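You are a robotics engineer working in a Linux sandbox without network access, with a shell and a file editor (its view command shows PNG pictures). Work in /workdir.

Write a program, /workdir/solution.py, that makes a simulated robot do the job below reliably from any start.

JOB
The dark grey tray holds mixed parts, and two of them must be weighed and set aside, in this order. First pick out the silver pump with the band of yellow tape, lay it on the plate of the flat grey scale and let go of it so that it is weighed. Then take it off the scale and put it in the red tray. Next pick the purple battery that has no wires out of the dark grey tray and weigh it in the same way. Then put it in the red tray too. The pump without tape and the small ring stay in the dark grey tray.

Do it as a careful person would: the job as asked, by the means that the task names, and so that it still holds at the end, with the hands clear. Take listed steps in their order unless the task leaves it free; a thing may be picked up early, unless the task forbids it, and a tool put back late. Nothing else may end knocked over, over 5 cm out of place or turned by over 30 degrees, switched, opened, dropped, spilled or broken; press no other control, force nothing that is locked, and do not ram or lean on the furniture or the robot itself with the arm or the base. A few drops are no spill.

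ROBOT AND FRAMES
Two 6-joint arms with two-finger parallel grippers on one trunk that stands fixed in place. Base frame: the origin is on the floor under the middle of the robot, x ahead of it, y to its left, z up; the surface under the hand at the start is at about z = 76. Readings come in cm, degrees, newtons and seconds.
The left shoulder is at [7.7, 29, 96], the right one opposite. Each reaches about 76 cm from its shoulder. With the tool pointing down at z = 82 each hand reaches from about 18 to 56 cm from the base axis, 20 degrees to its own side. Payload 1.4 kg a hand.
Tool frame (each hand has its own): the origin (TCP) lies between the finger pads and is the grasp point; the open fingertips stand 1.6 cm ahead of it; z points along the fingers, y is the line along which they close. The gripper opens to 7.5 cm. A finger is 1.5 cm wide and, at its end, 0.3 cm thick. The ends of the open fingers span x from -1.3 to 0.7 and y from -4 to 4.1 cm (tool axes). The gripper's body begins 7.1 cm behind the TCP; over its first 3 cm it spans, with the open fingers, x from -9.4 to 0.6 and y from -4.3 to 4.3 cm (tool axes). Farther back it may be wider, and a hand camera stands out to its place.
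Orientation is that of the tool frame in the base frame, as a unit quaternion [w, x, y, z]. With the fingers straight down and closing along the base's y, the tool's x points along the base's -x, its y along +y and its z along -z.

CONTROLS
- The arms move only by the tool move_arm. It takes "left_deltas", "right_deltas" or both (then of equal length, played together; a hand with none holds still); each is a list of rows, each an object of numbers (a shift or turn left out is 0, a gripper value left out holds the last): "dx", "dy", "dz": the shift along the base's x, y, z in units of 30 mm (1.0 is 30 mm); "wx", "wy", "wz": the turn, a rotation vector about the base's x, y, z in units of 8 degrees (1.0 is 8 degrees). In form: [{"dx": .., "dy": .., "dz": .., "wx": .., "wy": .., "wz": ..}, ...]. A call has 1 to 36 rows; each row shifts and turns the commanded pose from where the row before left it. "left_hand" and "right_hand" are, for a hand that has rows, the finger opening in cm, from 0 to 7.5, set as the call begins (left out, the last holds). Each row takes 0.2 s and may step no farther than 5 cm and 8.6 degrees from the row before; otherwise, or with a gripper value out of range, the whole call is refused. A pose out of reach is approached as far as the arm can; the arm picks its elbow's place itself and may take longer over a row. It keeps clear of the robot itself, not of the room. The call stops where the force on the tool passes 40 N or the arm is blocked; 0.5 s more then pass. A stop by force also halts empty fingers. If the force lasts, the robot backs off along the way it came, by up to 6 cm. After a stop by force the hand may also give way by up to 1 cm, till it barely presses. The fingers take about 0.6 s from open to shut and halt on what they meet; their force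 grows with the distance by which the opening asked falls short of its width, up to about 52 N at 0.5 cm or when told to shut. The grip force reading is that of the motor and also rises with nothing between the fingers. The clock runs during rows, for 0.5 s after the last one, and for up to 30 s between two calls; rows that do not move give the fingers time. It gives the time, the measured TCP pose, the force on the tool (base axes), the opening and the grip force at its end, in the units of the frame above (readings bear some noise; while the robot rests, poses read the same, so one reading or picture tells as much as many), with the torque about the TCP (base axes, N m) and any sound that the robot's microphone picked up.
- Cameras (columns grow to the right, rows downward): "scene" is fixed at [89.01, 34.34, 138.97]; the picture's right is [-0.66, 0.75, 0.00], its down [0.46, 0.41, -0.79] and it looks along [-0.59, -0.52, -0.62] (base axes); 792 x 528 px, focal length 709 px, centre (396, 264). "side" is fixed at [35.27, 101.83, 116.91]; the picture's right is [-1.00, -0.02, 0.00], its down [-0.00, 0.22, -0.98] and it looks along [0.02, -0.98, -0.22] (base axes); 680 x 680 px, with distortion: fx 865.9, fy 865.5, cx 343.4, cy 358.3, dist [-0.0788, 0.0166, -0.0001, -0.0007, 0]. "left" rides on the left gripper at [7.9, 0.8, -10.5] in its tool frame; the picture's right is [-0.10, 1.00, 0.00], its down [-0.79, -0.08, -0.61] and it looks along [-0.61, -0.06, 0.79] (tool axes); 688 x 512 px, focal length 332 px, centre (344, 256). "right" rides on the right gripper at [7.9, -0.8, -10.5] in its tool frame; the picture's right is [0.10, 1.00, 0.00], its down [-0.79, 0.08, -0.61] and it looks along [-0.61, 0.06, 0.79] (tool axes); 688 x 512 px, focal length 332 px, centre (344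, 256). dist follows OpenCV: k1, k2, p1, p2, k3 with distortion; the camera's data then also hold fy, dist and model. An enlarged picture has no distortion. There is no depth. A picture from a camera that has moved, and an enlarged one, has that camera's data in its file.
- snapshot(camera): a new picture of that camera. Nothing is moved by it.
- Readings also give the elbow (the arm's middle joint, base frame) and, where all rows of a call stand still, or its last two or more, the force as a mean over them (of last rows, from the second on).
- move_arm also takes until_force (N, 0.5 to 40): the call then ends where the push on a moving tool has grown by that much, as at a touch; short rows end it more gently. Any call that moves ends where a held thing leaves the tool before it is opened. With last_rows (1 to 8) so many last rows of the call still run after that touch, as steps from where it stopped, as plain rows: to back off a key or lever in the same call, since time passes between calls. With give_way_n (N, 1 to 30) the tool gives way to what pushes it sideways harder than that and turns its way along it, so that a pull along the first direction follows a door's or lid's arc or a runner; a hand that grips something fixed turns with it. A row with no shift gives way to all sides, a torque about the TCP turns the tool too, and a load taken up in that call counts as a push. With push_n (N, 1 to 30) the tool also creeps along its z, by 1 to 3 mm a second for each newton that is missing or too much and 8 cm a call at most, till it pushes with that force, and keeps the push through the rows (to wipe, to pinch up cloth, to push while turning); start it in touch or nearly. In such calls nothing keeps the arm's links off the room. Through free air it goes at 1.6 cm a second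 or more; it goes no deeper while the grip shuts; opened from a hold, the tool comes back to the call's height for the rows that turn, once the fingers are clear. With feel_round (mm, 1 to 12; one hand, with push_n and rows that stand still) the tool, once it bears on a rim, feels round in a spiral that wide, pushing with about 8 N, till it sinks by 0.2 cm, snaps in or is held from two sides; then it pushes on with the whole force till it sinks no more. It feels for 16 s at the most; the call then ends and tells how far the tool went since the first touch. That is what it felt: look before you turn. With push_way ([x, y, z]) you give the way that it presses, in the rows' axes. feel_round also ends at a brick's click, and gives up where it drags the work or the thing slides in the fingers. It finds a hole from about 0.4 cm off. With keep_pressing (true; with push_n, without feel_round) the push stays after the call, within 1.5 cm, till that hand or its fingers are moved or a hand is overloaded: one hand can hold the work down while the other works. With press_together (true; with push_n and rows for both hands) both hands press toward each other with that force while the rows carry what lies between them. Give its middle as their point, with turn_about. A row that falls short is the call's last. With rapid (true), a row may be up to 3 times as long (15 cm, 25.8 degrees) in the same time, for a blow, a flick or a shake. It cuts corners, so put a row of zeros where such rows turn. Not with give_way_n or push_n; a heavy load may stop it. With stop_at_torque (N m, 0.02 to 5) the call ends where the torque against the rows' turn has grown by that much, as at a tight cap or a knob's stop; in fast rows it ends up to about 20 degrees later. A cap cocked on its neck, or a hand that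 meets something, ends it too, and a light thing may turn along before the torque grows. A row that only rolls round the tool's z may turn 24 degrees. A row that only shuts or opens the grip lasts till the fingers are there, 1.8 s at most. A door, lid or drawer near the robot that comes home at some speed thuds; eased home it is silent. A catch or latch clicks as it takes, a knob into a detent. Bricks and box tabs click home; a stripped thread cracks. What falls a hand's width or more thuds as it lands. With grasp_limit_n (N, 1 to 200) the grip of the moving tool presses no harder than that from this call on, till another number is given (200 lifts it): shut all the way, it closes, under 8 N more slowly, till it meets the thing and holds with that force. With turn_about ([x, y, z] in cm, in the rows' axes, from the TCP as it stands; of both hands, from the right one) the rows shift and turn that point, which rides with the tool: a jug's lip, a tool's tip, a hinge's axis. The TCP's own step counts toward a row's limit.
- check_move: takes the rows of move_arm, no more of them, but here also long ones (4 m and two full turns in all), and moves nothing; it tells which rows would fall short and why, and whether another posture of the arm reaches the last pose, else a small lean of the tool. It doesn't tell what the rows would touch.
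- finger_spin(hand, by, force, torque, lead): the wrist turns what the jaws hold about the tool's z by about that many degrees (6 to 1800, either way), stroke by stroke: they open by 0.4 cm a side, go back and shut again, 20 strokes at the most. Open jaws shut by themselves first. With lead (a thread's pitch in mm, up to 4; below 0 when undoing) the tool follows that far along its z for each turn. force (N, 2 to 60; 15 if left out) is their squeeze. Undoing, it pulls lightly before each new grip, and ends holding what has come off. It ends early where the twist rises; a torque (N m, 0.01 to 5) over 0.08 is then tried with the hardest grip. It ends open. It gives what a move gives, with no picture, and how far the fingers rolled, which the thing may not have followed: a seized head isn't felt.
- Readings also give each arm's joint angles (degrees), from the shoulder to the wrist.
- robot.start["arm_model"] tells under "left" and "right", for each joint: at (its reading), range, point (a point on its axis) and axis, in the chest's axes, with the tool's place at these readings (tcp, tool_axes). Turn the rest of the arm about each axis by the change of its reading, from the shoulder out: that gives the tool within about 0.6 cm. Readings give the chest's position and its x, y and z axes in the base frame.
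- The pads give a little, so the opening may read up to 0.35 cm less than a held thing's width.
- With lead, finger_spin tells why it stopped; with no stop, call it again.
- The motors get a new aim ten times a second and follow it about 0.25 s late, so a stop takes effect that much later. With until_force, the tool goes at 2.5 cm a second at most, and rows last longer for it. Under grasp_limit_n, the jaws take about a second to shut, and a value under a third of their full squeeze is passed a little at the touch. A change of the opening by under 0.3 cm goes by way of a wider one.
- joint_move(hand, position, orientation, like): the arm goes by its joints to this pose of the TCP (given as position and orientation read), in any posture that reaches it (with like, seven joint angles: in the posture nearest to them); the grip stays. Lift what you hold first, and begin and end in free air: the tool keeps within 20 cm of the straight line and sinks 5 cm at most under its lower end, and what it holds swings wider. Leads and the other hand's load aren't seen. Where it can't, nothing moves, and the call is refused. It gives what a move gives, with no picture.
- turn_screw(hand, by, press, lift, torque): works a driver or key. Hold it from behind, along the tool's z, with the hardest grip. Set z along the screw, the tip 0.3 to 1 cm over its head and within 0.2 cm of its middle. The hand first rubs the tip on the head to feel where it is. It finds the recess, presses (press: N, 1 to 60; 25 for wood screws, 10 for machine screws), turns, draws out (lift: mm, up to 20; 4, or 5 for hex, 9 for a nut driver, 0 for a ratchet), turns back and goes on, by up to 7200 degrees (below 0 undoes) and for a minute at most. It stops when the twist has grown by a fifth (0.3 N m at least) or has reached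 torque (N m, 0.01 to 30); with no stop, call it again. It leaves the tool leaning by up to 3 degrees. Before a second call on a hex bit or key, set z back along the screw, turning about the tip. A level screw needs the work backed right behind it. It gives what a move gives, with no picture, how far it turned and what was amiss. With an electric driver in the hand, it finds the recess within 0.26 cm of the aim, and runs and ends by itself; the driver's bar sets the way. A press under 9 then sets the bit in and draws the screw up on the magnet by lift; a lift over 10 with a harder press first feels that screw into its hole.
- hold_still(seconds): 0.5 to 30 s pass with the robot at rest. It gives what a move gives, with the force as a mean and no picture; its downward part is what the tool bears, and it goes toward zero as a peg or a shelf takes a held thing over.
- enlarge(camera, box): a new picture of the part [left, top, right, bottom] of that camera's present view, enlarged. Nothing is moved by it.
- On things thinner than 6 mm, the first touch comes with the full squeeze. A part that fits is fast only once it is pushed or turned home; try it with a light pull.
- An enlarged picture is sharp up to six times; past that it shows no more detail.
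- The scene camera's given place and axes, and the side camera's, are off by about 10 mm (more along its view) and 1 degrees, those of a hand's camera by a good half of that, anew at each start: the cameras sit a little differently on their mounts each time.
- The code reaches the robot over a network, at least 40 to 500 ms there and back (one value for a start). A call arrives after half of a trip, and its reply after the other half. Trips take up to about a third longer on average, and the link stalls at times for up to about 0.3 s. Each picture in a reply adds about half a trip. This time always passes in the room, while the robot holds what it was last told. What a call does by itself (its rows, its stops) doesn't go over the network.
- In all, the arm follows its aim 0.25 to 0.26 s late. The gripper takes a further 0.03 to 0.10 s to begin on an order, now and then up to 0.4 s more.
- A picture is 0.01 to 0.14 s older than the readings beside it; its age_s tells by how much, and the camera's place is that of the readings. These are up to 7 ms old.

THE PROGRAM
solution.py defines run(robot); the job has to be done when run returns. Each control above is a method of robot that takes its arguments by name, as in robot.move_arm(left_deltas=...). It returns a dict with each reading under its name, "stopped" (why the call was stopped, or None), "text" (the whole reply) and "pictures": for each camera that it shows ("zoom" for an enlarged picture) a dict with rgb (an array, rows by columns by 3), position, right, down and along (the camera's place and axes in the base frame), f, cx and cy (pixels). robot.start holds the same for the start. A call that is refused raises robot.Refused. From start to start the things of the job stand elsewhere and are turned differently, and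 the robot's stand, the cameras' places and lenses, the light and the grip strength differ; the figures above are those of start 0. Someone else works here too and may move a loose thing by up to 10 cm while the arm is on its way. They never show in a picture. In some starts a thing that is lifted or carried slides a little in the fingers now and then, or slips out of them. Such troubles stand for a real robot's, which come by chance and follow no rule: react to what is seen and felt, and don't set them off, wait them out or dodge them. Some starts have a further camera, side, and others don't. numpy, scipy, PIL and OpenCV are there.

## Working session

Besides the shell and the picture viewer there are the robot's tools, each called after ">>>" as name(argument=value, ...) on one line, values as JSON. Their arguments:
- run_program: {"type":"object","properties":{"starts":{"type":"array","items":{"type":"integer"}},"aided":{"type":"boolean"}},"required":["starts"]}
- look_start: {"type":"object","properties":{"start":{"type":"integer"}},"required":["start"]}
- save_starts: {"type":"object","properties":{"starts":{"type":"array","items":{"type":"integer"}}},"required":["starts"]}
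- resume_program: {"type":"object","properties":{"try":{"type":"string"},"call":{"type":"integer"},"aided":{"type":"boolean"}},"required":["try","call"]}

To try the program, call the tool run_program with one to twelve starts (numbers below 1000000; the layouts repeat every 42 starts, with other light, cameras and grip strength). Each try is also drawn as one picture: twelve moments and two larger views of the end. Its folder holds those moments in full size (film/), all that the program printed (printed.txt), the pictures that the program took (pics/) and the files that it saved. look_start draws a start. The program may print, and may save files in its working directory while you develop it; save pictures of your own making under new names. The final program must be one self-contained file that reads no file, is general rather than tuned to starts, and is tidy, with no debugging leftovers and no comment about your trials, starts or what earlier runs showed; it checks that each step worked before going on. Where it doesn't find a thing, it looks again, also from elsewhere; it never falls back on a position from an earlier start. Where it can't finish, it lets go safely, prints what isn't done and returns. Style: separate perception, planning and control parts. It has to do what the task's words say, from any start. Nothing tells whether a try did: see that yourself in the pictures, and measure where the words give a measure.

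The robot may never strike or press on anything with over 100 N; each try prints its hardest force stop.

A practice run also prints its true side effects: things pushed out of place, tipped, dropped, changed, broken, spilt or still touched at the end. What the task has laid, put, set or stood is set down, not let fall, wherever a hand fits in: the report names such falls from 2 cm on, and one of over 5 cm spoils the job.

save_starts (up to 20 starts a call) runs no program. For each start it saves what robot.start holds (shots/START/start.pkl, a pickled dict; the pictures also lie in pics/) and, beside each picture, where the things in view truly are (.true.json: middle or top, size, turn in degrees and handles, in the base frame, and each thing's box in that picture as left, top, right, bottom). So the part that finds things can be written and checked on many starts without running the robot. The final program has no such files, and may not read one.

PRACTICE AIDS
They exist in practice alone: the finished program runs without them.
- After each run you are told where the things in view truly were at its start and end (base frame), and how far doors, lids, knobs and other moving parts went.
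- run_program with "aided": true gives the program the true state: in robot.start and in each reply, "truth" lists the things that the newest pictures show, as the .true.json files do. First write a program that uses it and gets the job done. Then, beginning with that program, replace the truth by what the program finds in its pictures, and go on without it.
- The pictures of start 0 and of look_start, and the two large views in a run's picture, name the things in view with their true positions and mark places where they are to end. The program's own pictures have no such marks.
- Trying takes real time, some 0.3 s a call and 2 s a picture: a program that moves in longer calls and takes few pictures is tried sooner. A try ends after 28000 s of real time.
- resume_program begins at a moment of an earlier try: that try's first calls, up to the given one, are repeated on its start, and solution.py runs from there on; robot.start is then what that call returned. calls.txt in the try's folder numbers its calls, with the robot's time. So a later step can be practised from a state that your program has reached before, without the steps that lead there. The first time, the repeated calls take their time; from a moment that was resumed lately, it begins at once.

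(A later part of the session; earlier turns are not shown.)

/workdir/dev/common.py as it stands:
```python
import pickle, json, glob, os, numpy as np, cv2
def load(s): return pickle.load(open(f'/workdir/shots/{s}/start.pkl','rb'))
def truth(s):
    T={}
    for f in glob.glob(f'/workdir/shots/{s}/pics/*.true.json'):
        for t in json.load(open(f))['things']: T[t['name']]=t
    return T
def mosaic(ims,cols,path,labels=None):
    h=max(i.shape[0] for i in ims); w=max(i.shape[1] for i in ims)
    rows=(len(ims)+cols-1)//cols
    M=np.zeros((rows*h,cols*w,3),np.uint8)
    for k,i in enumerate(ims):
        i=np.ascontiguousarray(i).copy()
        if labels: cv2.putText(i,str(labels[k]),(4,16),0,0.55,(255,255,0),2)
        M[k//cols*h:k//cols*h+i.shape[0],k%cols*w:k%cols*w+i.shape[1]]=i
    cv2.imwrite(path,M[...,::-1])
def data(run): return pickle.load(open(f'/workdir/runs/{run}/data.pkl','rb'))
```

>>> run_program(starts=[1008,1053,1098,1143,1188,1233,1278,1323,1368,1413,1458,1502])

```text
start 1008: the program ran to its end; ended at 421 s after 244 calls; force stops 0; side effects: none; picture: runs/036_start1008/film.png
truly, at the start (base frame, cm): yellow-taped pump middle [45.0, 9.5, 77.5], turned -4.0 degrees; bench scale pan top [54.8, -5.0, 77.8], turned -90.0 degrees; reject tray middle [53.4, -25.7, 78.0], turned 158.0 degrees; bare battery cell middle [50.4, 11.9, 77.0], turned -89.0 degrees; bare pump middle [44.4, 14.6, 77.5], turned 0.0 degrees; bench scale tare button middle [44.4, -10.5, 77.9], slid to -0.0 (shut 0.0, open 0.2); pump tray middle [45.0, 12.0, 78.0], turned -90.0 degrees; spare bottle collar middle [50.6, 16.1, 77.1], turned -90.0 degrees; bench scale middle [53.0, -5.0, 76.9], turned -90.0 degrees; charger power switch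 middle [57.6, 25.0, 80.5], turned to 0.0 degrees (shut 0.0, open 90.0); charger contact slide middle [64.0, 33.6, 81.4], slid to 1.6 (shut 0.0, open 1.6)
truly, at the end (base frame, cm): yellow-taped pump middle [53.2, -25.2, 77.5], turned 68.0 degrees; bench scale pan top [54.8, -5.0, 77.8], turned -90.0 degrees; reject tray middle [53.4, -25.7, 78.0], turned 158.0 degrees; bare battery cell middle [55.3, -28.0, 77.0], turned -112.0 degrees; tester vent valve middle [57.6, 46.3, 80.9], turned to 0.0 degrees (shut 0.0, open 90.0); tester run button middle [57.6, 51.7, 80.2], slid to -0.0 (shut 0.0, open 0.3); bare pump middle [44.4, 14.6, 77.5], turned 0.0 degrees; charger power switch middle [57.6, 25.0, 80.5], turned to 0.0 degrees (shut 0.0, open 90.0); pump tray middle [45.0, 12.0, 78.0], turned -90.0 degrees; spare bottle collar middle [50.6, 16.1, 77.1], turned -90.0 degrees; bench scale tare button middle [44.4, -10.5, 77.9], slid to -0.0 (shut 0.0, open 0.2); charger contact slide middle [64.0, 33.6, 81.4], slid to 1.6 (shut 0.0, open 1.6)
truly, parts that move: bench scale tare button slides from 0 (shut) to 2 (open) mm: -0 at the start, -0 to -0 on the way, -0 at the end; charger power switch turns from 0 (shut) to 90 (open) degrees: 0 at the start, 0 to 0 on the way, 0 at the end; charger contact slide slides from 0 (shut) to 16 (open) mm: 16 at the start, 16 to 16 on the way, 16 at the end; tester vent valve turns from 0 (shut) to 90 (open) degrees: 0 at the start, 0 to 0 on the way, 0 at the end; tester run button slides from 0 (shut) to 3 (open) mm: -0 at the start, -0 to -0 on the way, -0 at the end; red stop button slides from 0 (shut) to 3 (open) mm: -0 at the start, -0 to -0 on the way, -0 at the end; green start button slides from 0 (shut) to 3 (open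) mm: -0 at the start, -0 to -0 on the way, -0 at the end; counter zero button slides from 0 (shut) to 3 (open) mm: -0 at the start, -0 to -0 on the way, -0 at the end

start 1053: the program ran to its end; ended at 422 s after 250 calls; force stops 0; side effects: none; picture: runs/036_start1053/film.png
truly, at the start (base frame, cm): yellow-taped pump middle [50.0, 9.5, 77.5], turned -4.0 degrees; bench scale pan top [59.8, -5.0, 77.8], turned -90.0 degrees; reject tray middle [49.5, -29.4, 78.0], turned 154.0 degrees; bare battery cell middle [55.4, 11.9, 77.0], turned -89.0 degrees; bare pump middle [49.4, 14.6, 77.5], turned 0.0 degrees; bench scale tare button middle [49.4, -10.5, 77.9], slid to -0.0 (shut 0.0, open 0.2); pump tray middle [50.0, 12.0, 78.0], turned -90.0 degrees; spare bottle collar middle [55.6, 16.1, 77.1], turned -90.0 degrees; bench scale middle [58.0, -5.0, 76.9], turned -90.0 degrees; charger power switch middle [62.6, 25.0, 80.5], turned to 0.0 degrees (shut 0.0, open 90.0)
truly, at the end (base frame, cm): yellow-taped pump middle [48.8, -28.3, 77.5], turned 63.0 degrees; bench scale pan top [59.8, -5.0, 77.8], turned -90.0 degrees; reject tray middle [49.5, -29.4, 78.0], turned 154.0 degrees; bare battery cell middle [50.7, -32.5, 77.0], turned 64.0 degrees; bare pump middle [49.4, 14.6, 77.5], turned 0.0 degrees; tester vent valve middle [62.6, 46.3, 80.9], turned to 0.0 degrees (shut 0.0, open 90.0); tester run button middle [62.6, 51.7, 80.2], slid to -0.0 (shut 0.0, open 0.3); bench scale tare button middle [49.4, -10.5, 77.9], slid to -0.0 (shut 0.0, open 0.2); pump tray middle [50.0, 12.0, 78.0], turned -90.0 degrees; charger power switch middle [62.6, 25.0, 80.5], turned to 0.0 degrees (shut 0.0, open 90.0); spare bottle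 collar middle [55.6, 16.1, 77.1], turned -90.0 degrees
truly, parts that move: bench scale tare button slides from 0 (shut) to 2 (open) mm: -0 at the start, -0 to -0 on the way, -0 at the end; charger power switch turns from 0 (shut) to 90 (open) degrees: 0 at the start, 0 to 0 on the way, 0 at the end; tester vent valve turns from 0 (shut) to 90 (open) degrees: 0 at the start, 0 to 0 on the way, 0 at the end; tester run button slides from 0 (shut) to 3 (open) mm: -0 at the start, -0 to -0 on the way, -0 at the end; charger contact slide slides from 0 (shut) to 16 (open) mm: 16 at the start, 16 to 16 on the way, 16 at the end; red stop button slides from 0 (shut) to 3 (open) mm: -0 at the start, -0 to -0 on the way, -0 at the end; green start button slides from 0 (shut) to 3 (open) mm: -0 at the start, -0 to -0 on the way, -0 at the end

start 1098: the program ran to its end; ended at 381 s after 238 calls; force stops 0; side effects: none; picture: runs/036_start1098/film.png
truly, at the start (base frame, cm): yellow-taped pump middle [45.0, 14.5, 77.5], turned -4.0 degrees; bench scale pan top [54.8, 0.0, 77.8], turned -90.0 degrees; reject tray middle [57.7, -18.5, 78.0], turned -67.0 degrees; bare battery cell middle [50.4, 16.9, 77.0], turned -89.0 degrees; bare pump middle [44.4, 19.6, 77.5], turned 0.0 degrees; pump tray middle [45.0, 17.0, 78.0], turned -90.0 degrees; bench scale tare button middle [44.4, -5.5, 77.9], slid to -0.0 (shut 0.0, open 0.2); spare bottle collar middle [50.6, 21.1, 77.1], turned -90.0 degrees; bench scale middle [53.0, 0.0, 76.9], turned -90.0 degrees; charger power switch middle [57.6, 30.0, 80.5], turned to 0.0 degrees (shut 0.0, open 90.0); black cell lead middle [69.2, 10.6, 76.3]
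truly, at the end (base frame, cm): yellow-taped pump middle [58.0, -18.4, 77.5], turned 17.0 degrees; bench scale pan top [54.8, 0.0, 77.8], turned -90.0 degrees; reject tray middle [57.7, -18.5, 78.0], turned -67.0 degrees; bare battery cell middle [56.2, -21.8, 77.0], turned -157.0 degrees; bare pump middle [44.4, 19.6, 77.5], turned 0.0 degrees; tester vent valve middle [57.6, 51.3, 80.9], turned to 0.0 degrees (shut 0.0, open 90.0); pump tray middle [45.0, 17.0, 78.0], turned -90.0 degrees; charger power switch middle [57.6, 30.0, 80.5], turned to 0.0 degrees (shut 0.0, open 90.0); spare bottle collar middle [50.6, 21.1, 77.1], turned -90.0 degrees; tester run button middle [57.6, 56.7, 80.2], slid to -0.0 (shut 0.0, open 0.3); charger contact slide middle [64.0, 38.6, 81.4], slid to 1.6 (shut 0.0, open 1.6); bench scale tare button middle [44.4, -5.5, 77.9], slid to -0.0 (shut 0.0, open 0.2)
truly, parts that move: bench scale tare button slides from 0 (shut) to 2 (open) mm: -0 at the start, -0 to -0 on the way, -0 at the end; charger power switch turns from 0 (shut) to 90 (open) degrees: 0 at the start, 0 to 0 on the way, 0 at the end; tester vent valve turns from 0 (shut) to 90 (open) degrees: 0 at the start, 0 to 0 on the way, 0 at the end; tester run button slides from 0 (shut) to 3 (open) mm: -0 at the start, -0 to -0 on the way, -0 at the end; charger contact slide slides from 0 (shut) to 16 (open) mm: 16 at the start, 16 to 16 on the way, 16 at the end; green start button slides from 0 (shut) to 3 (open) mm: -0 at the start, -0 to -0 on the way, -0 at the end; red stop button slides from 0 (shut) to 3 (open) mm: -0 at the start, -0 to -0 on the way, -0 at the end; line mains switch turns from 0 (shut) to 90 (open) degrees: 90 at the start, 90 to 90 on the way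, 90 at the end

start 1143: the program ran to its end; ended at 438 s after 255 calls; force stops 0; side effects: none; picture: runs/036_start1143/film.png
truly, at the start (base frame, cm): yellow-taped pump middle [45.0, 14.5, 77.5], turned -4.0 degrees; bench scale pan top [54.8, 0.0, 77.8], turned -90.0 degrees; reject tray middle [48.7, -21.3, 78.0], turned 141.0 degrees; bare battery cell middle [50.4, 16.9, 77.0], turned -89.0 degrees; bare pump middle [44.4, 19.6, 77.5], turned 0.0 degrees; bench scale tare button middle [44.4, -5.5, 77.9], slid to -0.0 (shut 0.0, open 0.2); pump tray middle [45.0, 17.0, 78.0], turned -90.0 degrees; spare bottle collar middle [50.6, 21.1, 77.1], turned -90.0 degrees; bench scale middle [53.0, 0.0, 76.9], turned -90.0 degrees; charger power switch middle [57.6, 30.0, 80.5], turned to 0.0 degrees (shut 0.0, open 90.0); charger contact slide middle [64.0, 38.6, 81.4], slid to 1.6 (shut 0.0, open 1.6)
truly, at the end (base frame, cm): yellow-taped pump middle [48.2, -20.2, 77.5], turned 51.0 degrees; bench scale pan top [54.8, 0.0, 77.8], turned -90.0 degrees; reject tray middle [48.7, -21.3, 78.0], turned 141.0 degrees; bare battery cell middle [51.8, -21.2, 77.0], turned -129.0 degrees; bare pump middle [44.4, 19.6, 77.5], turned 0.0 degrees; pump tray middle [45.0, 17.0, 78.0], turned -90.0 degrees; tester vent valve middle [57.6, 51.3, 80.9], turned to 0.0 degrees (shut 0.0, open 90.0); charger power switch middle [57.6, 30.0, 80.5], turned to 0.0 degrees (shut 0.0, open 90.0); spare bottle collar middle [50.6, 21.1, 77.1], turned -90.0 degrees; tester run button middle [57.6, 56.7, 80.2], slid to -0.0 (shut 0.0, open 0.3); charger contact slide middle [64.0, 38.6, 81.4], slid to 1.6 (shut 0.0, open 1.6); bench scale tare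 button middle [44.4, -5.5, 77.9], slid to -0.0 (shut 0.0, open 0.2)
truly, parts that move: bench scale tare button slides from 0 (shut) to 2 (open) mm: -0 at the start, -0 to -0 on the way, -0 at the end; charger power switch turns from 0 (shut) to 90 (open) degrees: 0 at the start, 0 to 0 on the way, 0 at the end; charger contact slide slides from 0 (shut) to 16 (open) mm: 16 at the start, 16 to 16 on the way, 16 at the end; tester vent valve turns from 0 (shut) to 90 (open) degrees: 0 at the start, 0 to 0 on the way, 0 at the end; tester run button slides from 0 (shut) to 3 (open) mm: -0 at the start, -0 to -0 on the way, -0 at the end; red stop button slides from 0 (shut) to 3 (open) mm: -0 at the start, -0 to -0 on the way, -0 at the end; green start button slides from 0 (shut) to 3 (open) mm: -0 at the start, -0 to -0 on the way, -0 at the end; counter zero button slides from 0 (shut) to 3 (open) mm: -0 at the start, -0 to -0 on the way, -0 at the end

start 1188: the program ran to its end; ended at 351 s after 224 calls; force stops 0; side effects: none; picture: runs/036_start1188/film.png
truly, at the start (base frame, cm): yellow-taped pump middle [28.6, 35.0, 77.5], turned 41.0 degrees; bench scale pan top [45.8, 31.7, 77.8], turned -45.0 degrees; reject tray middle [45.3, 3.6, 78.0], turned -86.0 degrees; bare battery cell middle [30.8, 40.5, 77.0], turned -44.0 degrees; pump tray middle [26.9, 36.8, 78.0], turned -45.0 degrees; bare pump middle [24.6, 38.2, 77.5], turned 45.0 degrees; spare bottle collar middle [27.9, 43.6, 77.1], turned -45.0 degrees; bench scale tare button middle [42.4, 20.4, 77.9], slid to -0.0 (shut 0.0, open 0.2); bench scale middle [44.5, 30.4, 76.9], turned -45.0 degrees; charger power switch middle [26.6, 54.9, 80.5], turned to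 0.0 degrees (shut 0.0, open 90.0); black cell lead middle [48.5, 49.4, 76.3]; laid-out set's battery cell middle [51.9, 46.9, 76.7], turned 135.0 degrees; red cell lead middle [46.9, 52.9, 76.4]; black motor lead middle [47.4, 55.7, 76.9]; laid-out set's bottle collar middle [58.4, 43.0, 77.4], turned -172.0 degrees; laid-out set's pump middle [53.7, 50.9, 77.2], turned -45.0 degrees
truly, at the end (base frame, cm): yellow-taped pump middle [45.6, 4.6, 77.5], turned 4.0 degrees; bench scale pan top [45.8, 31.7, 77.8], turned -45.0 degrees; reject tray middle [45.3, 3.6, 78.0], turned -86.0 degrees; bare battery cell middle [43.3, 1.1, 77.0], turned 3.0 degrees; bare pump middle [24.6, 38.2, 77.5], turned 45.0 degrees; pump tray middle [26.9, 36.8, 78.0], turned -45.0 degrees; spare bottle collar middle [27.9, 43.6, 77.1], turned -45.0 degrees; charger power switch middle [26.6, 54.9, 80.5], turned to 0.0 degrees (shut 0.0, open 90.0); bench scale middle [44.5, 30.4, 76.9], turned -45.0 degrees; black cell lead middle [48.5, 49.4, 76.3]; red cell lead middle [46.9, 52.9, 76.4]; bench scale tare button middle [42.4, 20.4, 77.9], slid to -0.0 (shut 0.0, open 0.2); black motor lead middle [47.4, 55.7, 76.9]; laid-out set's battery cell middle [51.9, 46.9, 76.7], turned 135.0 degrees; laid-out set's switch panel middle [44.9, 59.0, 76.4], turned 45.0 degrees; red motor lead middle [48.3, 56.7, 76.9]
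truly, parts that move: bench scale tare button slides from 0 (shut) to 2 (open) mm: -0 at the start, -0 to -0 on the way, -0 at the end; charger power switch turns from 0 (shut) to 90 (open) degrees: 0 at the start, 0 to 0 on the way, 0 at the end; charger contact slide slides from 0 (shut) to 16 (open) mm: 16 at the start, 16 to 16 on the way, 16 at the end

start 1233: the program ran to its end; ended at 394 s after 240 calls; force stops 0; side effects: none; picture: runs/036_start1233/film.png
truly, at the start (base frame, cm): yellow-taped pump middle [45.0, 9.5, 77.5], turned -4.0 degrees; bench scale pan top [54.8, -5.0, 77.8], turned -90.0 degrees; reject tray middle [44.0, -24.5, 78.0], turned -43.0 degrees; bare battery cell middle [50.4, 11.9, 77.0], turned -89.0 degrees; bench scale tare button middle [44.4, -10.5, 77.9], slid to -0.0 (shut 0.0, open 0.2); bare pump middle [44.4, 14.6, 77.5], turned 0.0 degrees; pump tray middle [45.0, 12.0, 78.0], turned -90.0 degrees; spare bottle collar middle [50.6, 16.1, 77.1], turned -90.0 degrees; bench scale middle [53.0, -5.0, 76.9], turned -90.0 degrees; charger power switch middle [57.6, 25.0, 80.5], turned to 0.0 degrees (shut 0.0, open 90.0); charger contact slide middle [64.0, 33.6, 81.4], slid to 1.6 (shut 0.0, open 1.6)
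truly, at the end (base frame, cm): yellow-taped pump middle [44.2, -24.3, 77.5], turned 48.0 degrees; bench scale pan top [54.8, -5.0, 77.8], turned -90.0 degrees; reject tray middle [44.2, -24.9, 78.0], turned -41.0 degrees; bare battery cell middle [46.1, -28.0, 77.0], turned -131.0 degrees; tester vent valve middle [57.6, 46.3, 80.9], turned to 0.0 degrees (shut 0.0, open 90.0); tester run button middle [57.6, 51.7, 80.2], slid to -0.0 (shut 0.0, open 0.3); bare pump middle [44.4, 14.6, 77.5], turned 0.0 degrees; charger power switch middle [57.6, 25.0, 80.5], turned to 0.0 degrees (shut 0.0, open 90.0); pump tray middle [45.0, 12.0, 78.0], turned -90.0 degrees; spare bottle collar middle [50.6, 16.1, 77.1], turned -90.0 degrees; bench scale tare button middle [44.4, -10.5, 77.9], slid to -0.0 (shut 0.0, open 0.2); charger contact slide middle [64.0, 33.6, 81.4], slid to 1.6 (shut 0.0, open 1.6)
truly, parts that move: bench scale tare button slides from 0 (shut) to 2 (open) mm: -0 at the start, -0 to -0 on the way, -0 at the end; charger power switch turns from 0 (shut) to 90 (open) degrees: 0 at the start, 0 to 0 on the way, 0 at the end; charger contact slide slides from 0 (shut) to 16 (open) mm: 16 at the start, 16 to 16 on the way, 16 at the end; tester vent valve turns from 0 (shut) to 90 (open) degrees: 0 at the start, 0 to 0 on the way, 0 at the end; tester run button slides from 0 (shut) to 3 (open) mm: -0 at the start, -0 to -0 on the way, -0 at the end

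start 1278: the program ran to its end; ended at 413 s after 245 calls; force stops 0; side effects: none; picture: runs/036_start1278/film.png
truly, at the start (base frame, cm): yellow-taped pump middle [45.0, 4.5, 77.5], turned -4.0 degrees; bench scale pan top [54.8, -10.0, 77.8], turned -90.0 degrees; reject tray middle [47.8, -40.2, 78.0], turned -55.0 degrees; bare battery cell middle [50.4, 6.9, 77.0], turned -89.0 degrees; bench scale tare button middle [44.4, -15.5, 77.9], slid to -0.0 (shut 0.0, open 0.2); bench scale middle [53.0, -10.0, 76.9], turned -90.0 degrees; tester vent valve middle [57.6, 41.3, 80.9], turned to 0.0 degrees (shut 0.0, open 90.0); tester run button middle [57.6, 46.7, 80.2], slid to -0.0 (shut 0.0, open 0.3); pump tray middle [45.0, 7.0, 78.0], turned -90.0 degrees; bare pump middle [44.4, 9.6, 77.5], turned 0.0 degrees; charger power switch middle [57.6, 20.0, 80.5], turned to 0.0 degrees (shut 0.0, open 90.0); charger contact slide middle [64.0, 28.6, 81.4], slid to 1.6 (shut 0.0, open 1.6); tester clamp slide middle [65.2, 56.4, 81.9], slid to 2.0 (shut 0.0, open 2.0); laid-out set's intake weight middle [69.9, -20.8, 76.7], turned 90.0 degrees
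truly, at the end (base frame, cm): yellow-taped pump middle [47.5, -39.1, 77.5], turned 34.0 degrees; bench scale pan top [54.8, -10.0, 77.8], turned -90.0 degrees; reject tray middle [47.8, -40.2, 78.0], turned -55.0 degrees; bare battery cell middle [47.2, -43.4, 77.0], turned -145.0 degrees; tester vent valve middle [57.6, 41.3, 80.9], turned to 0.0 degrees (shut 0.0, open 90.0); tester run button middle [57.6, 46.7, 80.2], slid to -0.0 (shut 0.0, open 0.3); bench scale tare button middle [44.4, -15.5, 77.9], slid to -0.0 (shut 0.0, open 0.2); bare pump middle [44.4, 9.6, 77.5], turned 0.0 degrees; charger power switch middle [57.6, 20.0, 80.5], turned to 0.0 degrees (shut 0.0, open 90.0); charger contact slide middle [64.0, 28.6, 81.4], slid to 1.6 (shut 0.0, open 1.6); spare bottle collar middle [50.6, 11.1, 77.1], turned -90.0 degrees; pump tray middle [45.0, 7.0, 78.0], turned -90.0 degrees
truly, parts that move: bench scale tare button slides from 0 (shut) to 2 (open) mm: -0 at the start, -0 to -0 on the way, -0 at the end; tester vent valve turns from 0 (shut) to 90 (open) degrees: 0 at the start, 0 to 0 on the way, 0 at the end; tester run button slides from 0 (shut) to 3 (open) mm: -0 at the start, -0 to -0 on the way, -0 at the end; charger power switch turns from 0 (shut) to 90 (open) degrees: 0 at the start, 0 to 0 on the way, 0 at the end; charger contact slide slides from 0 (shut) to 16 (open) mm: 16 at the start, 16 to 16 on the way, 16 at the end; tester clamp slide slides from 0 (shut) to 20 (open) mm: 20 at the start, 20 to 20 on the way, 20 at the end; counter zero button slides from 0 (shut) to 3 (open) mm: -0 at the start, -0 to -0 on the way, -0 at the end; red stop button slides from 0 (shut) to 3 (open) mm: -0 at the start, -0 to -0 on the way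, -0 at the end

start 1323: the program ran to its end; ended at 836 s after 435 calls; force stops 0; side effects: none; picture: runs/036_start1323/film.png
truly, at the start (base frame, cm): yellow-taped pump middle [50.0, 9.5, 77.5], turned -4.0 degrees; bench scale pan top [59.8, -5.0, 77.8], turned -90.0 degrees; reject tray middle [59.9, -31.1, 78.0], turned 46.0 degrees; bare battery cell middle [55.4, 11.9, 77.0], turned -89.0 degrees; bare pump middle [49.4, 14.6, 77.5], turned 0.0 degrees; pump tray middle [50.0, 12.0, 78.0], turned -90.0 degrees; bench scale tare button middle [49.4, -10.5, 77.9], slid to -0.0 (shut 0.0, open 0.2); spare bottle collar middle [55.6, 16.1, 77.1], turned -90.0 degrees; charger power switch middle [62.6, 25.0, 80.5], turned to 0.0 degrees (shut 0.0, open 90.0); bench scale middle [58.0, -5.0, 76.9], turned -90.0 degrees
truly, at the end (base frame, cm): yellow-taped pump middle [58.5, -33.4, 77.5], turned -45.0 degrees; bench scale pan top [59.8, -5.0, 77.8], turned -90.0 degrees; reject tray middle [59.9, -31.1, 78.0], turned 46.0 degrees; bare battery cell middle [60.6, -28.8, 77.0], turned -29.0 degrees; bare pump middle [49.4, 14.6, 77.5], turned 0.0 degrees; tester vent valve middle [62.6, 46.3, 80.9], turned to 0.0 degrees (shut 0.0, open 90.0); tester run button middle [62.6, 51.7, 80.2], slid to -0.0 (shut 0.0, open 0.3); pump tray middle [50.0, 12.0, 78.0], turned -90.0 degrees; charger power switch middle [62.6, 25.0, 80.5], turned to 0.0 degrees (shut 0.0, open 90.0); spare bottle collar middle [55.6, 16.1, 77.1], turned -90.0 degrees; bench scale tare button middle [49.4, -10.5, 77.9], slid to -0.0 (shut 0.0, open 0.2); charger contact slide middle [69.0, 33.6, 81.4], slid to 1.6 (shut 0.0, open 1.6)
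truly, parts that move: bench scale tare button slides from 0 (shut) to 2 (open) mm: -0 at the start, -0 to -0 on the way, -0 at the end; charger power switch turns from 0 (shut) to 90 (open) degrees: 0 at the start, 0 to 0 on the way, 0 at the end; tester vent valve turns from 0 (shut) to 90 (open) degrees: 0 at the start, 0 to 0 on the way, 0 at the end; tester run button slides from 0 (shut) to 3 (open) mm: -0 at the start, -0 to -0 on the way, -0 at the end; counter zero button slides from 0 (shut) to 3 (open) mm: -0 at the start, -0 to -0 on the way, -0 at the end; red stop button slides from 0 (shut) to 3 (open) mm: -0 at the start, -0 to -0 on the way, -0 at the end; green start button slides from 0 (shut) to 3 (open) mm: -0 at the start, -0 to -0 on the way, -0 at the end; line mains switch turns from 0 (shut) to 90 (open) degrees: 90 at the start, 90 to 90 on the way, 90 at the end
Trying anew with the taped pump: stopped in row 10 (right hand): the held thing left the tool; the commanded pose is now the measured one
Trying anew with the bare battery: it is not where it was
Trying anew with the bare battery: stopped in row 12 (right hand): the held thing left the tool; the commanded pose is now the measured one
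Trying anew with the bare battery: the arm fell short
Trying anew with the bare battery: the arm fell short
Trying anew with the bare battery: the red tray is out of reach
Trying anew with the bare battery: the fingers missed it

start 1368: the program ran to its end; ended at 1076 s after 573 calls; force stops 0; side effects: none; picture: runs/036_start1368/film.png
truly, at the start (base frame, cm): yellow-taped pump middle [50.0, 9.5, 77.5], turned -4.0 degrees; bench scale pan top [59.8, -5.0, 77.8], turned -90.0 degrees; reject tray middle [54.3, -33.4, 78.0], turned -8.0 degrees; bare battery cell middle [55.4, 11.9, 77.0], turned -89.0 degrees; bare pump middle [49.4, 14.6, 77.5], turned 0.0 degrees; pump tray middle [50.0, 12.0, 78.0], turned -90.0 degrees; spare bottle collar middle [55.6, 16.1, 77.1], turned -90.0 degrees; bench scale tare button middle [49.4, -10.5, 77.9], slid to -0.0 (shut 0.0, open 0.2); charger power switch middle [62.6, 25.0, 80.5], turned to 0.0 degrees (shut 0.0, open 90.0); bench scale middle [58.0, -5.0, 76.9], turned -90.0 degrees
truly, at the end (base frame, cm): yellow-taped pump middle [56.7, -33.8, 77.5], turned 84.0 degrees; bench scale pan top [59.8, -5.0, 77.8], turned -90.0 degrees; reject tray middle [54.3, -33.4, 78.0], turned -8.0 degrees; bare battery cell middle [52.1, -30.7, 77.0], turned 82.0 degrees; bare pump middle [48.8, 13.1, 77.5], turned -1.0 degrees; pump tray middle [49.5, 12.2, 78.0], turned -91.0 degrees; charger power switch middle [62.6, 25.0, 80.5], turned to 0.0 degrees (shut 0.0, open 90.0); spare bottle collar middle [55.0, 16.1, 77.1], turned -92.0 degrees; bench scale tare button middle [49.4, -10.6, 77.9], slid to -0.0 (shut 0.0, open 0.2)
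truly, parts that move: bench scale tare button slides from 0 (shut) to 2 (open) mm: -0 at the start, -0 to -0 on the way, -0 at the end; charger power switch turns from 0 (shut) to 90 (open) degrees: 0 at the start, 0 to 0 on the way, 0 at the end; tester vent valve turns from 0 (shut) to 90 (open) degrees: 0 at the start, 0 to 0 on the way, 0 at the end; tester run button slides from 0 (shut) to 3 (open) mm: -0 at the start, -0 to -0 on the way, -0 at the end; counter zero button slides from 0 (shut) to 3 (open) mm: -0 at the start, -0 to -0 on the way, -0 at the end; red stop button slides from 0 (shut) to 3 (open) mm: -0 at the start, -0 to -0 on the way, -0 at the end; charger contact slide slides from 0 (shut) to 16 (open) mm: 16 at the start, 16 to 16 on the way, 16 at the end; green start button slides from 0 (shut) to 3 (open) mm: -0 at the start, -0 to -0 on the way, -0 at the end
Trying anew with the taped pump: stopped in row 5 (right hand): the held thing left the tool; the commanded pose is now the measured one
Trying anew with the taped pump: the fingers met something
Trying anew with the taped pump: the fingers met something
Trying anew with the taped pump: stopped in row 12 (right hand): the held thing left the tool; the commanded pose is now the measured one
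Trying anew with the taped pump: it is not where it was

start 1413: the program ran to its end; ended at 590 s after 379 calls; force stops 0; side effects: none; picture: runs/036_start1413/film.png
truly, at the start (base frame, cm): yellow-taped pump middle [50.0, 9.5, 77.5], turned -4.0 degrees; bench scale pan top [59.8, -5.0, 77.8], turned -90.0 degrees; reject tray middle [41.0, -30.3, 78.0], turned -131.0 degrees; bare battery cell middle [55.4, 11.9, 77.0], turned -89.0 degrees; bench scale tare button middle [49.4, -10.5, 77.9], slid to -0.0 (shut 0.0, open 0.2); bench scale middle [58.0, -5.0, 76.9], turned -90.0 degrees; tester vent valve middle [62.6, 46.3, 80.9], turned to 0.0 degrees (shut 0.0, open 90.0); tester run button middle [62.6, 51.7, 80.2], slid to -0.0 (shut 0.0, open 0.3); pump tray middle [50.0, 12.0, 78.0], turned -90.0 degrees; bare pump middle [49.4, 14.6, 77.5], turned 0.0 degrees; charger power switch middle [62.6, 25.0, 80.5], turned to 0.0 degrees (shut 0.0, open 90.0)
truly, at the end (base frame, cm): yellow-taped pump middle [40.7, -31.8, 77.5], turned -42.0 degrees; bench scale pan top [59.8, -5.0, 77.8], turned -90.0 degrees; reject tray middle [41.0, -30.3, 78.0], turned -131.0 degrees; bare battery cell middle [43.9, -30.3, 77.0], turned -42.0 degrees; bare pump middle [50.0, 15.8, 77.5], turned -7.0 degrees; tester vent valve middle [62.6, 46.3, 80.9], turned to 0.0 degrees (shut 0.0, open 90.0); tester run button middle [62.6, 51.7, 80.2], slid to -0.0 (shut 0.0, open 0.3); pump tray middle [50.0, 12.0, 78.0], turned -90.0 degrees; charger power switch middle [62.6, 25.0, 80.5], turned to 0.0 degrees (shut 0.0, open 90.0); bench scale tare button middle [49.4, -10.5, 77.9], slid to -0.0 (shut 0.0, open 0.2); spare bottle collar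 middle [55.7, 16.1, 77.1], turned -90.0 degrees
truly, parts that move: bench scale tare button slides from 0 (shut) to 2 (open) mm: -0 at the start, -0 to -0 on the way, -0 at the end; tester vent valve turns from 0 (shut) to 90 (open) degrees: 0 at the start, 0 to 0 on the way, 0 at the end; tester run button slides from 0 (shut) to 3 (open) mm: -0 at the start, -0 to -0 on the way, -0 at the end; charger power switch turns from 0 (shut) to 90 (open) degrees: 0 at the start, 0 to 0 on the way, 0 at the end; charger contact slide slides from 0 (shut) to 16 (open) mm: 16 at the start, 16 to 16 on the way, 16 at the end
Trying anew with the taped pump: stopped in row 7 (left hand): the held thing left the tool; the commanded pose is now the measured one
Trying anew with the taped pump: the fingers met something
Trying anew with the taped pump: stopped in row 5 (left hand): the held thing left the tool; the commanded pose is now the measured one
Trying anew with the taped pump: it is not where it was
Stopping: the bare pump has rolled, and there is no room to turn it back

start 1458: the program ran to its end; ended at 400 s after 262 calls; force stops 0; side effects: none; picture: runs/036_start1458/film.png
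truly, at the start (base frame, cm): yellow-taped pump middle [50.0, 14.5, 77.5], turned -4.0 degrees; bench scale pan top [59.8, 0.0, 77.8], turned -90.0 degrees; reject tray middle [55.6, -24.6, 78.0], turned 83.0 degrees; bare battery cell middle [55.4, 16.9, 77.0], turned -89.0 degrees; bench scale tare button middle [49.4, -5.5, 77.9], slid to -0.0 (shut 0.0, open 0.2); bench scale middle [58.0, 0.0, 76.9], turned -90.0 degrees; tester vent valve middle [62.6, 51.3, 80.9], turned to 0.0 degrees (shut 0.0, open 90.0); bare pump middle [49.4, 19.6, 77.5], turned 0.0 degrees; pump tray middle [50.0, 17.0, 78.0], turned -90.0 degrees; tester run button middle [62.6, 56.7, 80.2], slid to -0.0 (shut 0.0, open 0.3); charger power switch middle [62.6, 30.0, 80.5], turned to 0.0 degrees (shut 0.0, open 90.0); spare bottle collar middle [55.6, 21.1, 77.1], turned -90.0 degrees
truly, at the end (base frame, cm): yellow-taped pump middle [56.2, -26.0, 77.5], turned -8.0 degrees; bench scale pan top [59.8, 0.0, 77.8], turned -90.0 degrees; reject tray middle [55.6, -24.6, 78.0], turned 83.0 degrees; bare battery cell middle [58.5, -22.3, 77.0], turned 173.0 degrees; bare pump middle [49.4, 19.6, 77.5], turned 0.0 degrees; pump tray middle [50.0, 17.0, 78.0], turned -90.0 degrees; spare bottle collar middle [55.6, 21.1, 77.1], turned -90.0 degrees; charger power switch middle [62.6, 30.0, 80.5], turned to 0.0 degrees (shut 0.0, open 90.0); charger contact slide middle [69.0, 38.6, 81.4], slid to 1.6 (shut 0.0, open 1.6)
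truly, parts that move: bench scale tare button slides from 0 (shut) to 2 (open) mm: -0 at the start, -0 to -0 on the way, -0 at the end; tester vent valve turns from 0 (shut) to 90 (open) degrees: 0 at the start, 0 to 0 on the way, 0 at the end; tester run button slides from 0 (shut) to 3 (open) mm: -0 at the start, -0 to -0 on the way, -0 at the end; charger power switch turns from 0 (shut) to 90 (open) degrees: 0 at the start, 0 to 0 on the way, 0 at the end; red stop button slides from 0 (shut) to 3 (open) mm: -0 at the start, -0 to -0 on the way, -0 at the end; counter zero button slides from 0 (shut) to 3 (open) mm: -0 at the start, -0 to -0 on the way, -0 at the end; charger contact slide slides from 0 (shut) to 16 (open) mm: 16 at the start, 16 to 16 on the way, 16 at the end; green start button slides from 0 (shut) to 3 (open) mm: -0 at the start, -0 to -0 on the way, -0 at the end

start 1502: the program ran to its end; ended at 469 s after 252 calls; force stops 0; side effects: pump was pushed out of place; picture: runs/036_start1502/film.png
truly, at the start (base frame, cm): yellow-taped pump middle [55.0, 19.5, 77.5], turned -4.0 degrees; bench scale pan top [64.8, 5.0, 77.8], turned -90.0 degrees; reject tray middle [49.2, -23.0, 78.0], turned -132.0 degrees; bare battery cell middle [60.4, 21.9, 77.0], turned -89.0 degrees; bench scale tare button middle [54.4, -0.5, 77.9], slid to -0.0 (shut 0.0, open 0.2)
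truly, at the end (base frame, cm): yellow-taped pump middle [51.7, -21.1, 77.5], turned -41.0 degrees; bench scale pan top [64.8, 5.0, 77.8], turned -90.0 degrees; reject tray middle [49.2, -23.0, 78.0], turned -132.0 degrees; bare battery cell middle [60.3, 21.8, 77.0], turned -87.0 degrees; bare pump middle [54.3, 22.0, 77.5], turned 1.0 degrees; pump tray middle [54.9, 21.8, 78.0], turned -89.0 degrees; spare bottle collar middle [60.4, 26.0, 77.1], turned -89.0 degrees; charger power switch middle [67.6, 35.0, 80.5], turned to 0.0 degrees (shut 0.0, open 90.0)
truly, parts that move: bench scale tare button slides from 0 (shut) to 2 (open) mm: -0 at the start, -0 to -0 on the way, -0 at the end; charger power switch turns from 0 (shut) to 90 (open) degrees: 0 at the start, 0 to 0 on the way, 0 at the end; charger contact slide slides from 0 (shut) to 16 (open) mm: 16 at the start, 16 to 16 on the way, 16 at the end; tester vent valve turns from 0 (shut) to 90 (open) degrees: 0 at the start, 0 to 0 on the way, 0 at the end; tester run button slides from 0 (shut) to 3 (open) mm: -0 at the start, -0 to -0 on the way, -0 at the end
Trying anew with the taped pump: stopped in row 7 (left hand): the held thing left the tool; the commanded pose is now the measured one
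Trying anew with the taped pump: it is not where it was
Stopping: the bare battery was not found
Not done: bringing the bare battery to the scale.
Not done: bringing the bare battery to the red tray.
```

```bash
cd /workdir; ls runs/036_start1502 runs/036_start1502/pics | head -150; cat runs/036_start1502/printed.txt; cat dev/seq.py; ls dev
```

```text
runs/036_start1502:
calls.txt
film
film.png
pics
printed.txt
solution.py

runs/036_start1502/pics:
000_left.json
000_left.png
000_right.json
000_right.png
000_scene.json
000_scene.png
000_side.json
000_side.png
002_left.json
002_left.png
005_right.json
005_right.png
008_right.json
008_right.png
010_right.json
010_right.png
013_right.json
013_right.png
015_right.json
015_right.png
018_right.json
018_right.png
020_right.json
020_right.png
023_right.json
023_right.png
027_left.json
027_left.png
030_left.json
030_left.png
032_left.json
032_left.png
035_left.json
035_left.png
036_zoom.json
036_zoom.png
038_left.json
038_left.png
039_zoom.json
039_zoom.png
042_left.json
042_left.png
045_left.json
045_left.png
047_left.json
047_left.png
050_left.json
050_left.png
059_left.json
059_left.png
085_left.json
085_left.png
087_left.json
087_left.png
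090_left.json
090_left.png
092_left.json
092_left.png
094_left.json
094_left.png
102_left.json
102_left.png
105_left.json
105_left.png
107_left.json
107_left.png
133_left.json
133_left.png
136_left.json
136_left.png
137_left.json
137_left.png
139_left.json
139_left.png
140_left.json
140_left.png
155_left.json
155_left.png
157_left.json
157_left.png
160_left.json
160_left.png
164_right.json
164_right.png
166_right.json
166_right.png
168_right.json
168_right.png
170_right.json
170_right.png
172_right.json
172_right.png
178_left.json
178_left.png
182_right.json
182_right.png
184_right.json
184_right.png
186_right.json
186_right.png
189_right.json
189_right.png
193_right.json
193_right.png
212_right.json
212_right.png
215_right.json
215_right.png
216_right.json
216_right.png
218_right.json
218_right.png
219_right.json
219_right.png
221_right.json
221_right.png
222_right.json
222_right.png
233_right.json
233_right.png
235_right.json
235_right.png
239_left.json
239_left.png
241_left.json
241_left.png
243_left.json
243_left.png
246_left.json
246_left.png
248_left.json
248_left.png
250_left.json
250_left.png
252_left.json
252_left.png
254_left.json
254_left.png
257_left.json
257_left.png
260_right.json
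Trying anew with the taped pump: stopped in row 7 (left hand): the held thing left the tool; the commanded pose is now the measured one
Trying anew with the taped pump: it is not where it was
Stopping: the bare battery was not found
Not done: bringing the bare battery to the scale.
Not done: bringing the bare battery to the red tray.
"""Mosaic of the pictures of a run between two times."""
from common import *; import sys
run,t0,t1=sys.argv[1],float(sys.argv[2]),float(sys.argv[3])
d=f'/workdir/runs/{run}'; calls=[l.split() for l in open(d+'/calls.txt')]
pics=sorted(p for p in glob.glob(d+'/pics/*.png') if not os.path.basename(p).startswith('000'))
shots=[c for c in calls if c[3] in('snapshot','enlarge')]
got=[(p,c) for p,c in zip(pics,shots) if t0<=float(c[1])<=t1]
mosaic([cv2.resize(cv2.imread(p)[:420,60:628,::-1],(284,210),interpolation=cv2.INTER_AREA) for p,c in got],6,sys.argv[4],[f'{run[9:]} {c[1]} {p[-9:-4].strip("_")}' for p,c in got])
aud.py
base0.py
bp.py
bpv.py
bt.py
build.py
bz.py
cc.py
cl.py
cm.py
common.py
dp.py
dr.py
e1.py
e2.py
e3.py
e4.py
e5.py
e6.py
e7.py
ed.py
ex1.py
ex2.py
fing.log
fing.py
fr.py
fx.py
fx2.py
fx3.py
fx4.py
fx5.py
fx6.py
gp.py
jm.py
jm2.py
ns.py
nz.py
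ov.py
p0.py
p1.py
rel.py
rl.py
rl2.py
rl3.py
rl4.py
rl5.py
rl6.py
rp.py
sb.py
seg.sh
seq.py
sk.py
sl.py
sol.py
sv.py
t1.py
t2.py
t3.py
t4.py
t5.py
t6.py
t7.py
t8.py
tl.sh
tt.py
wg.py
x.py
yt.py
yt2.py
yt3.py
zv.py
```

View /workdir/runs/036_start1502/film.png

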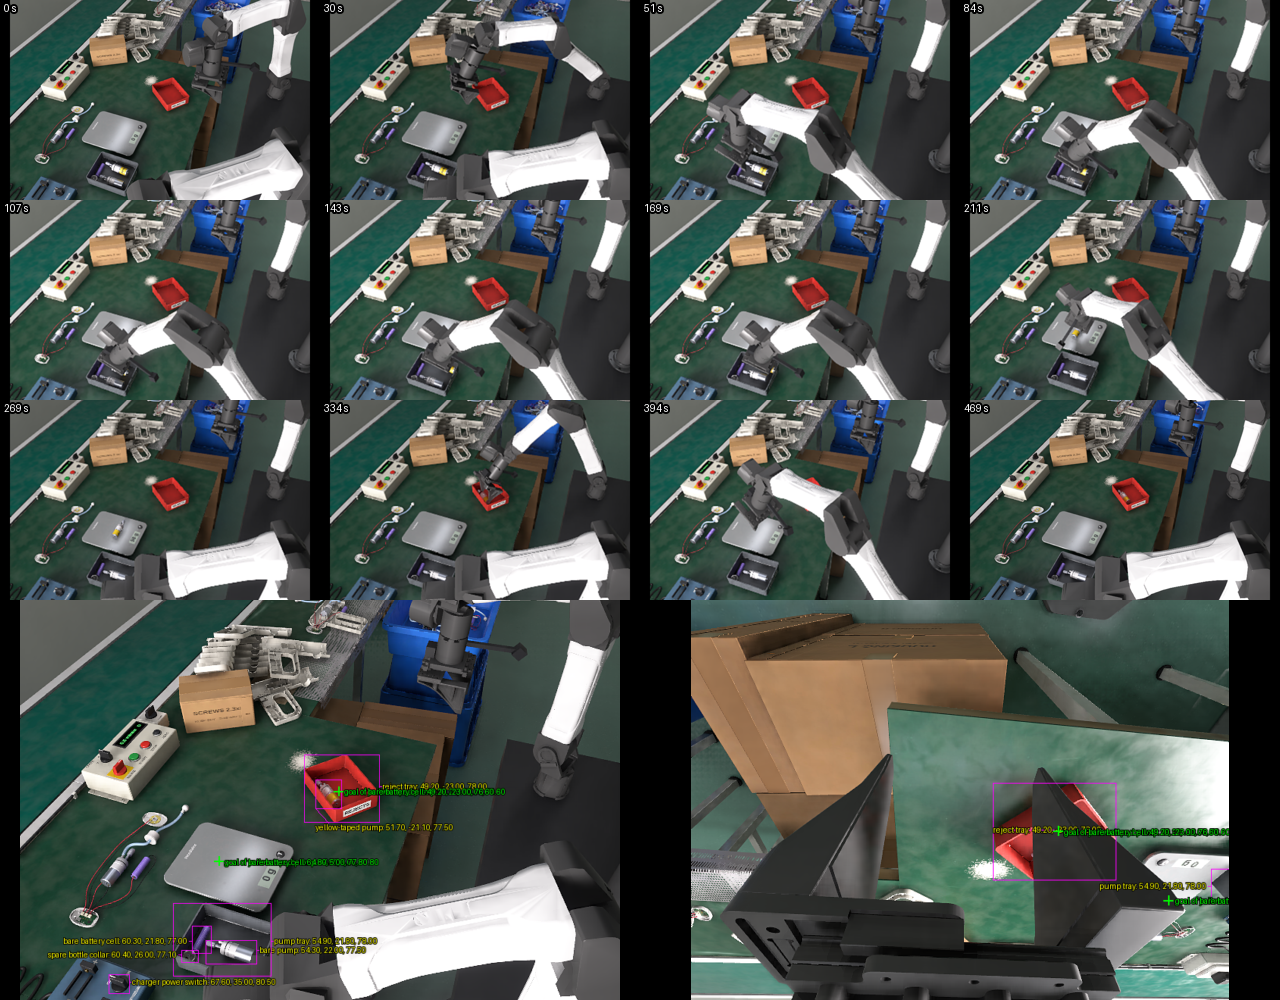

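```bash
cd /workdir/dev; python3 seq.py 036_start1502 330 470 /tmp/a.png; tail -32 ../runs/036_start1502/calls.txt; cat common.py; cat ed.py; cat build.py
```

```text
221 400.1 s move_arm
222 403.0 s move_arm
223 403.2 s snapshot
224 405.8 s move_arm
225 406.0 s snapshot
226 410.4 s move_arm
227 413.9 s move_arm
228 414.1 s snapshot
229 418.6 s move_arm
230 418.8 s snapshot
231 421.8 s move_arm
232 423.7 s move_arm
233 423.9 s snapshot
234 426.8 s move_arm
235 427.0 s snapshot
236 431.5 s move_arm
237 434.0 s move_arm
238 434.2 s snapshot
239 437.6 s move_arm
240 437.8 s snapshot
241 443.2 s move_arm
242 443.4 s snapshot
243 449.2 s move_arm
244 449.4 s snapshot
245 454.1 s move_arm
246 454.3 s snapshot
247 457.7 s move_arm
248 457.9 s snapshot
249 463.9 s move_arm
250 466.1 s move_arm
251 466.2 s snapshot
252 469.0 s move_arm
import pickle, json, glob, os, numpy as np, cv2
def load(s): return pickle.load(open(f'/workdir/shots/{s}/start.pkl','rb'))
def truth(s):
    T={}
    for f in glob.glob(f'/workdir/shots/{s}/pics/*.true.json'):
        for t in json.load(open(f))['things']: T[t['name']]=t
    return T
def mosaic(ims,cols,path,labels=None):
    h=max(i.shape[0] for i in ims); w=max(i.shape[1] for i in ims)
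    rows=(len(ims)+cols-1)//cols
    M=np.zeros((rows*h,cols*w,3),np.uint8)
    for k,i in enumerate(ims):
        i=np.ascontiguousarray(i).copy()
        if labels: cv2.putText(i,str(labels[k]),(4,16),0,0.55,(255,255,0),2)
        M[k//cols*h:k//cols*h+i.shape[0],k%cols*w:k%cols*w+i.shape[1]]=i
    cv2.imwrite(path,M[...,::-1])
def data(run): return pickle.load(open(f'/workdir/runs/{run}/data.pkl','rb'))
def sub(path, old, new, n=1):
    path='/workdir/'+path
    s=open(path).read(); assert s.count(old)==n,(path,old,s.count(old)); open(path,'w').write(s.replace(old,new))
G='src/10_geometry.py'; S='src/20_shapes.py'; P='src/30_perception.py'; L='src/40_planning.py'; C='src/50_control.py'; D='src/devlog.py'
import glob,sys
src=''.join(open(f).read() for f in sorted(glob.glob('/workdir/src/[0-9]*.py')))
open('/workdir/dev/sol.py','w').write(src)
if len(sys.argv)>1:
    open('/workdir/solution.py','w').write(src+(open('/workdir/src/devlog.py').read() if sys.argv[1]=='dev' else ''))
```

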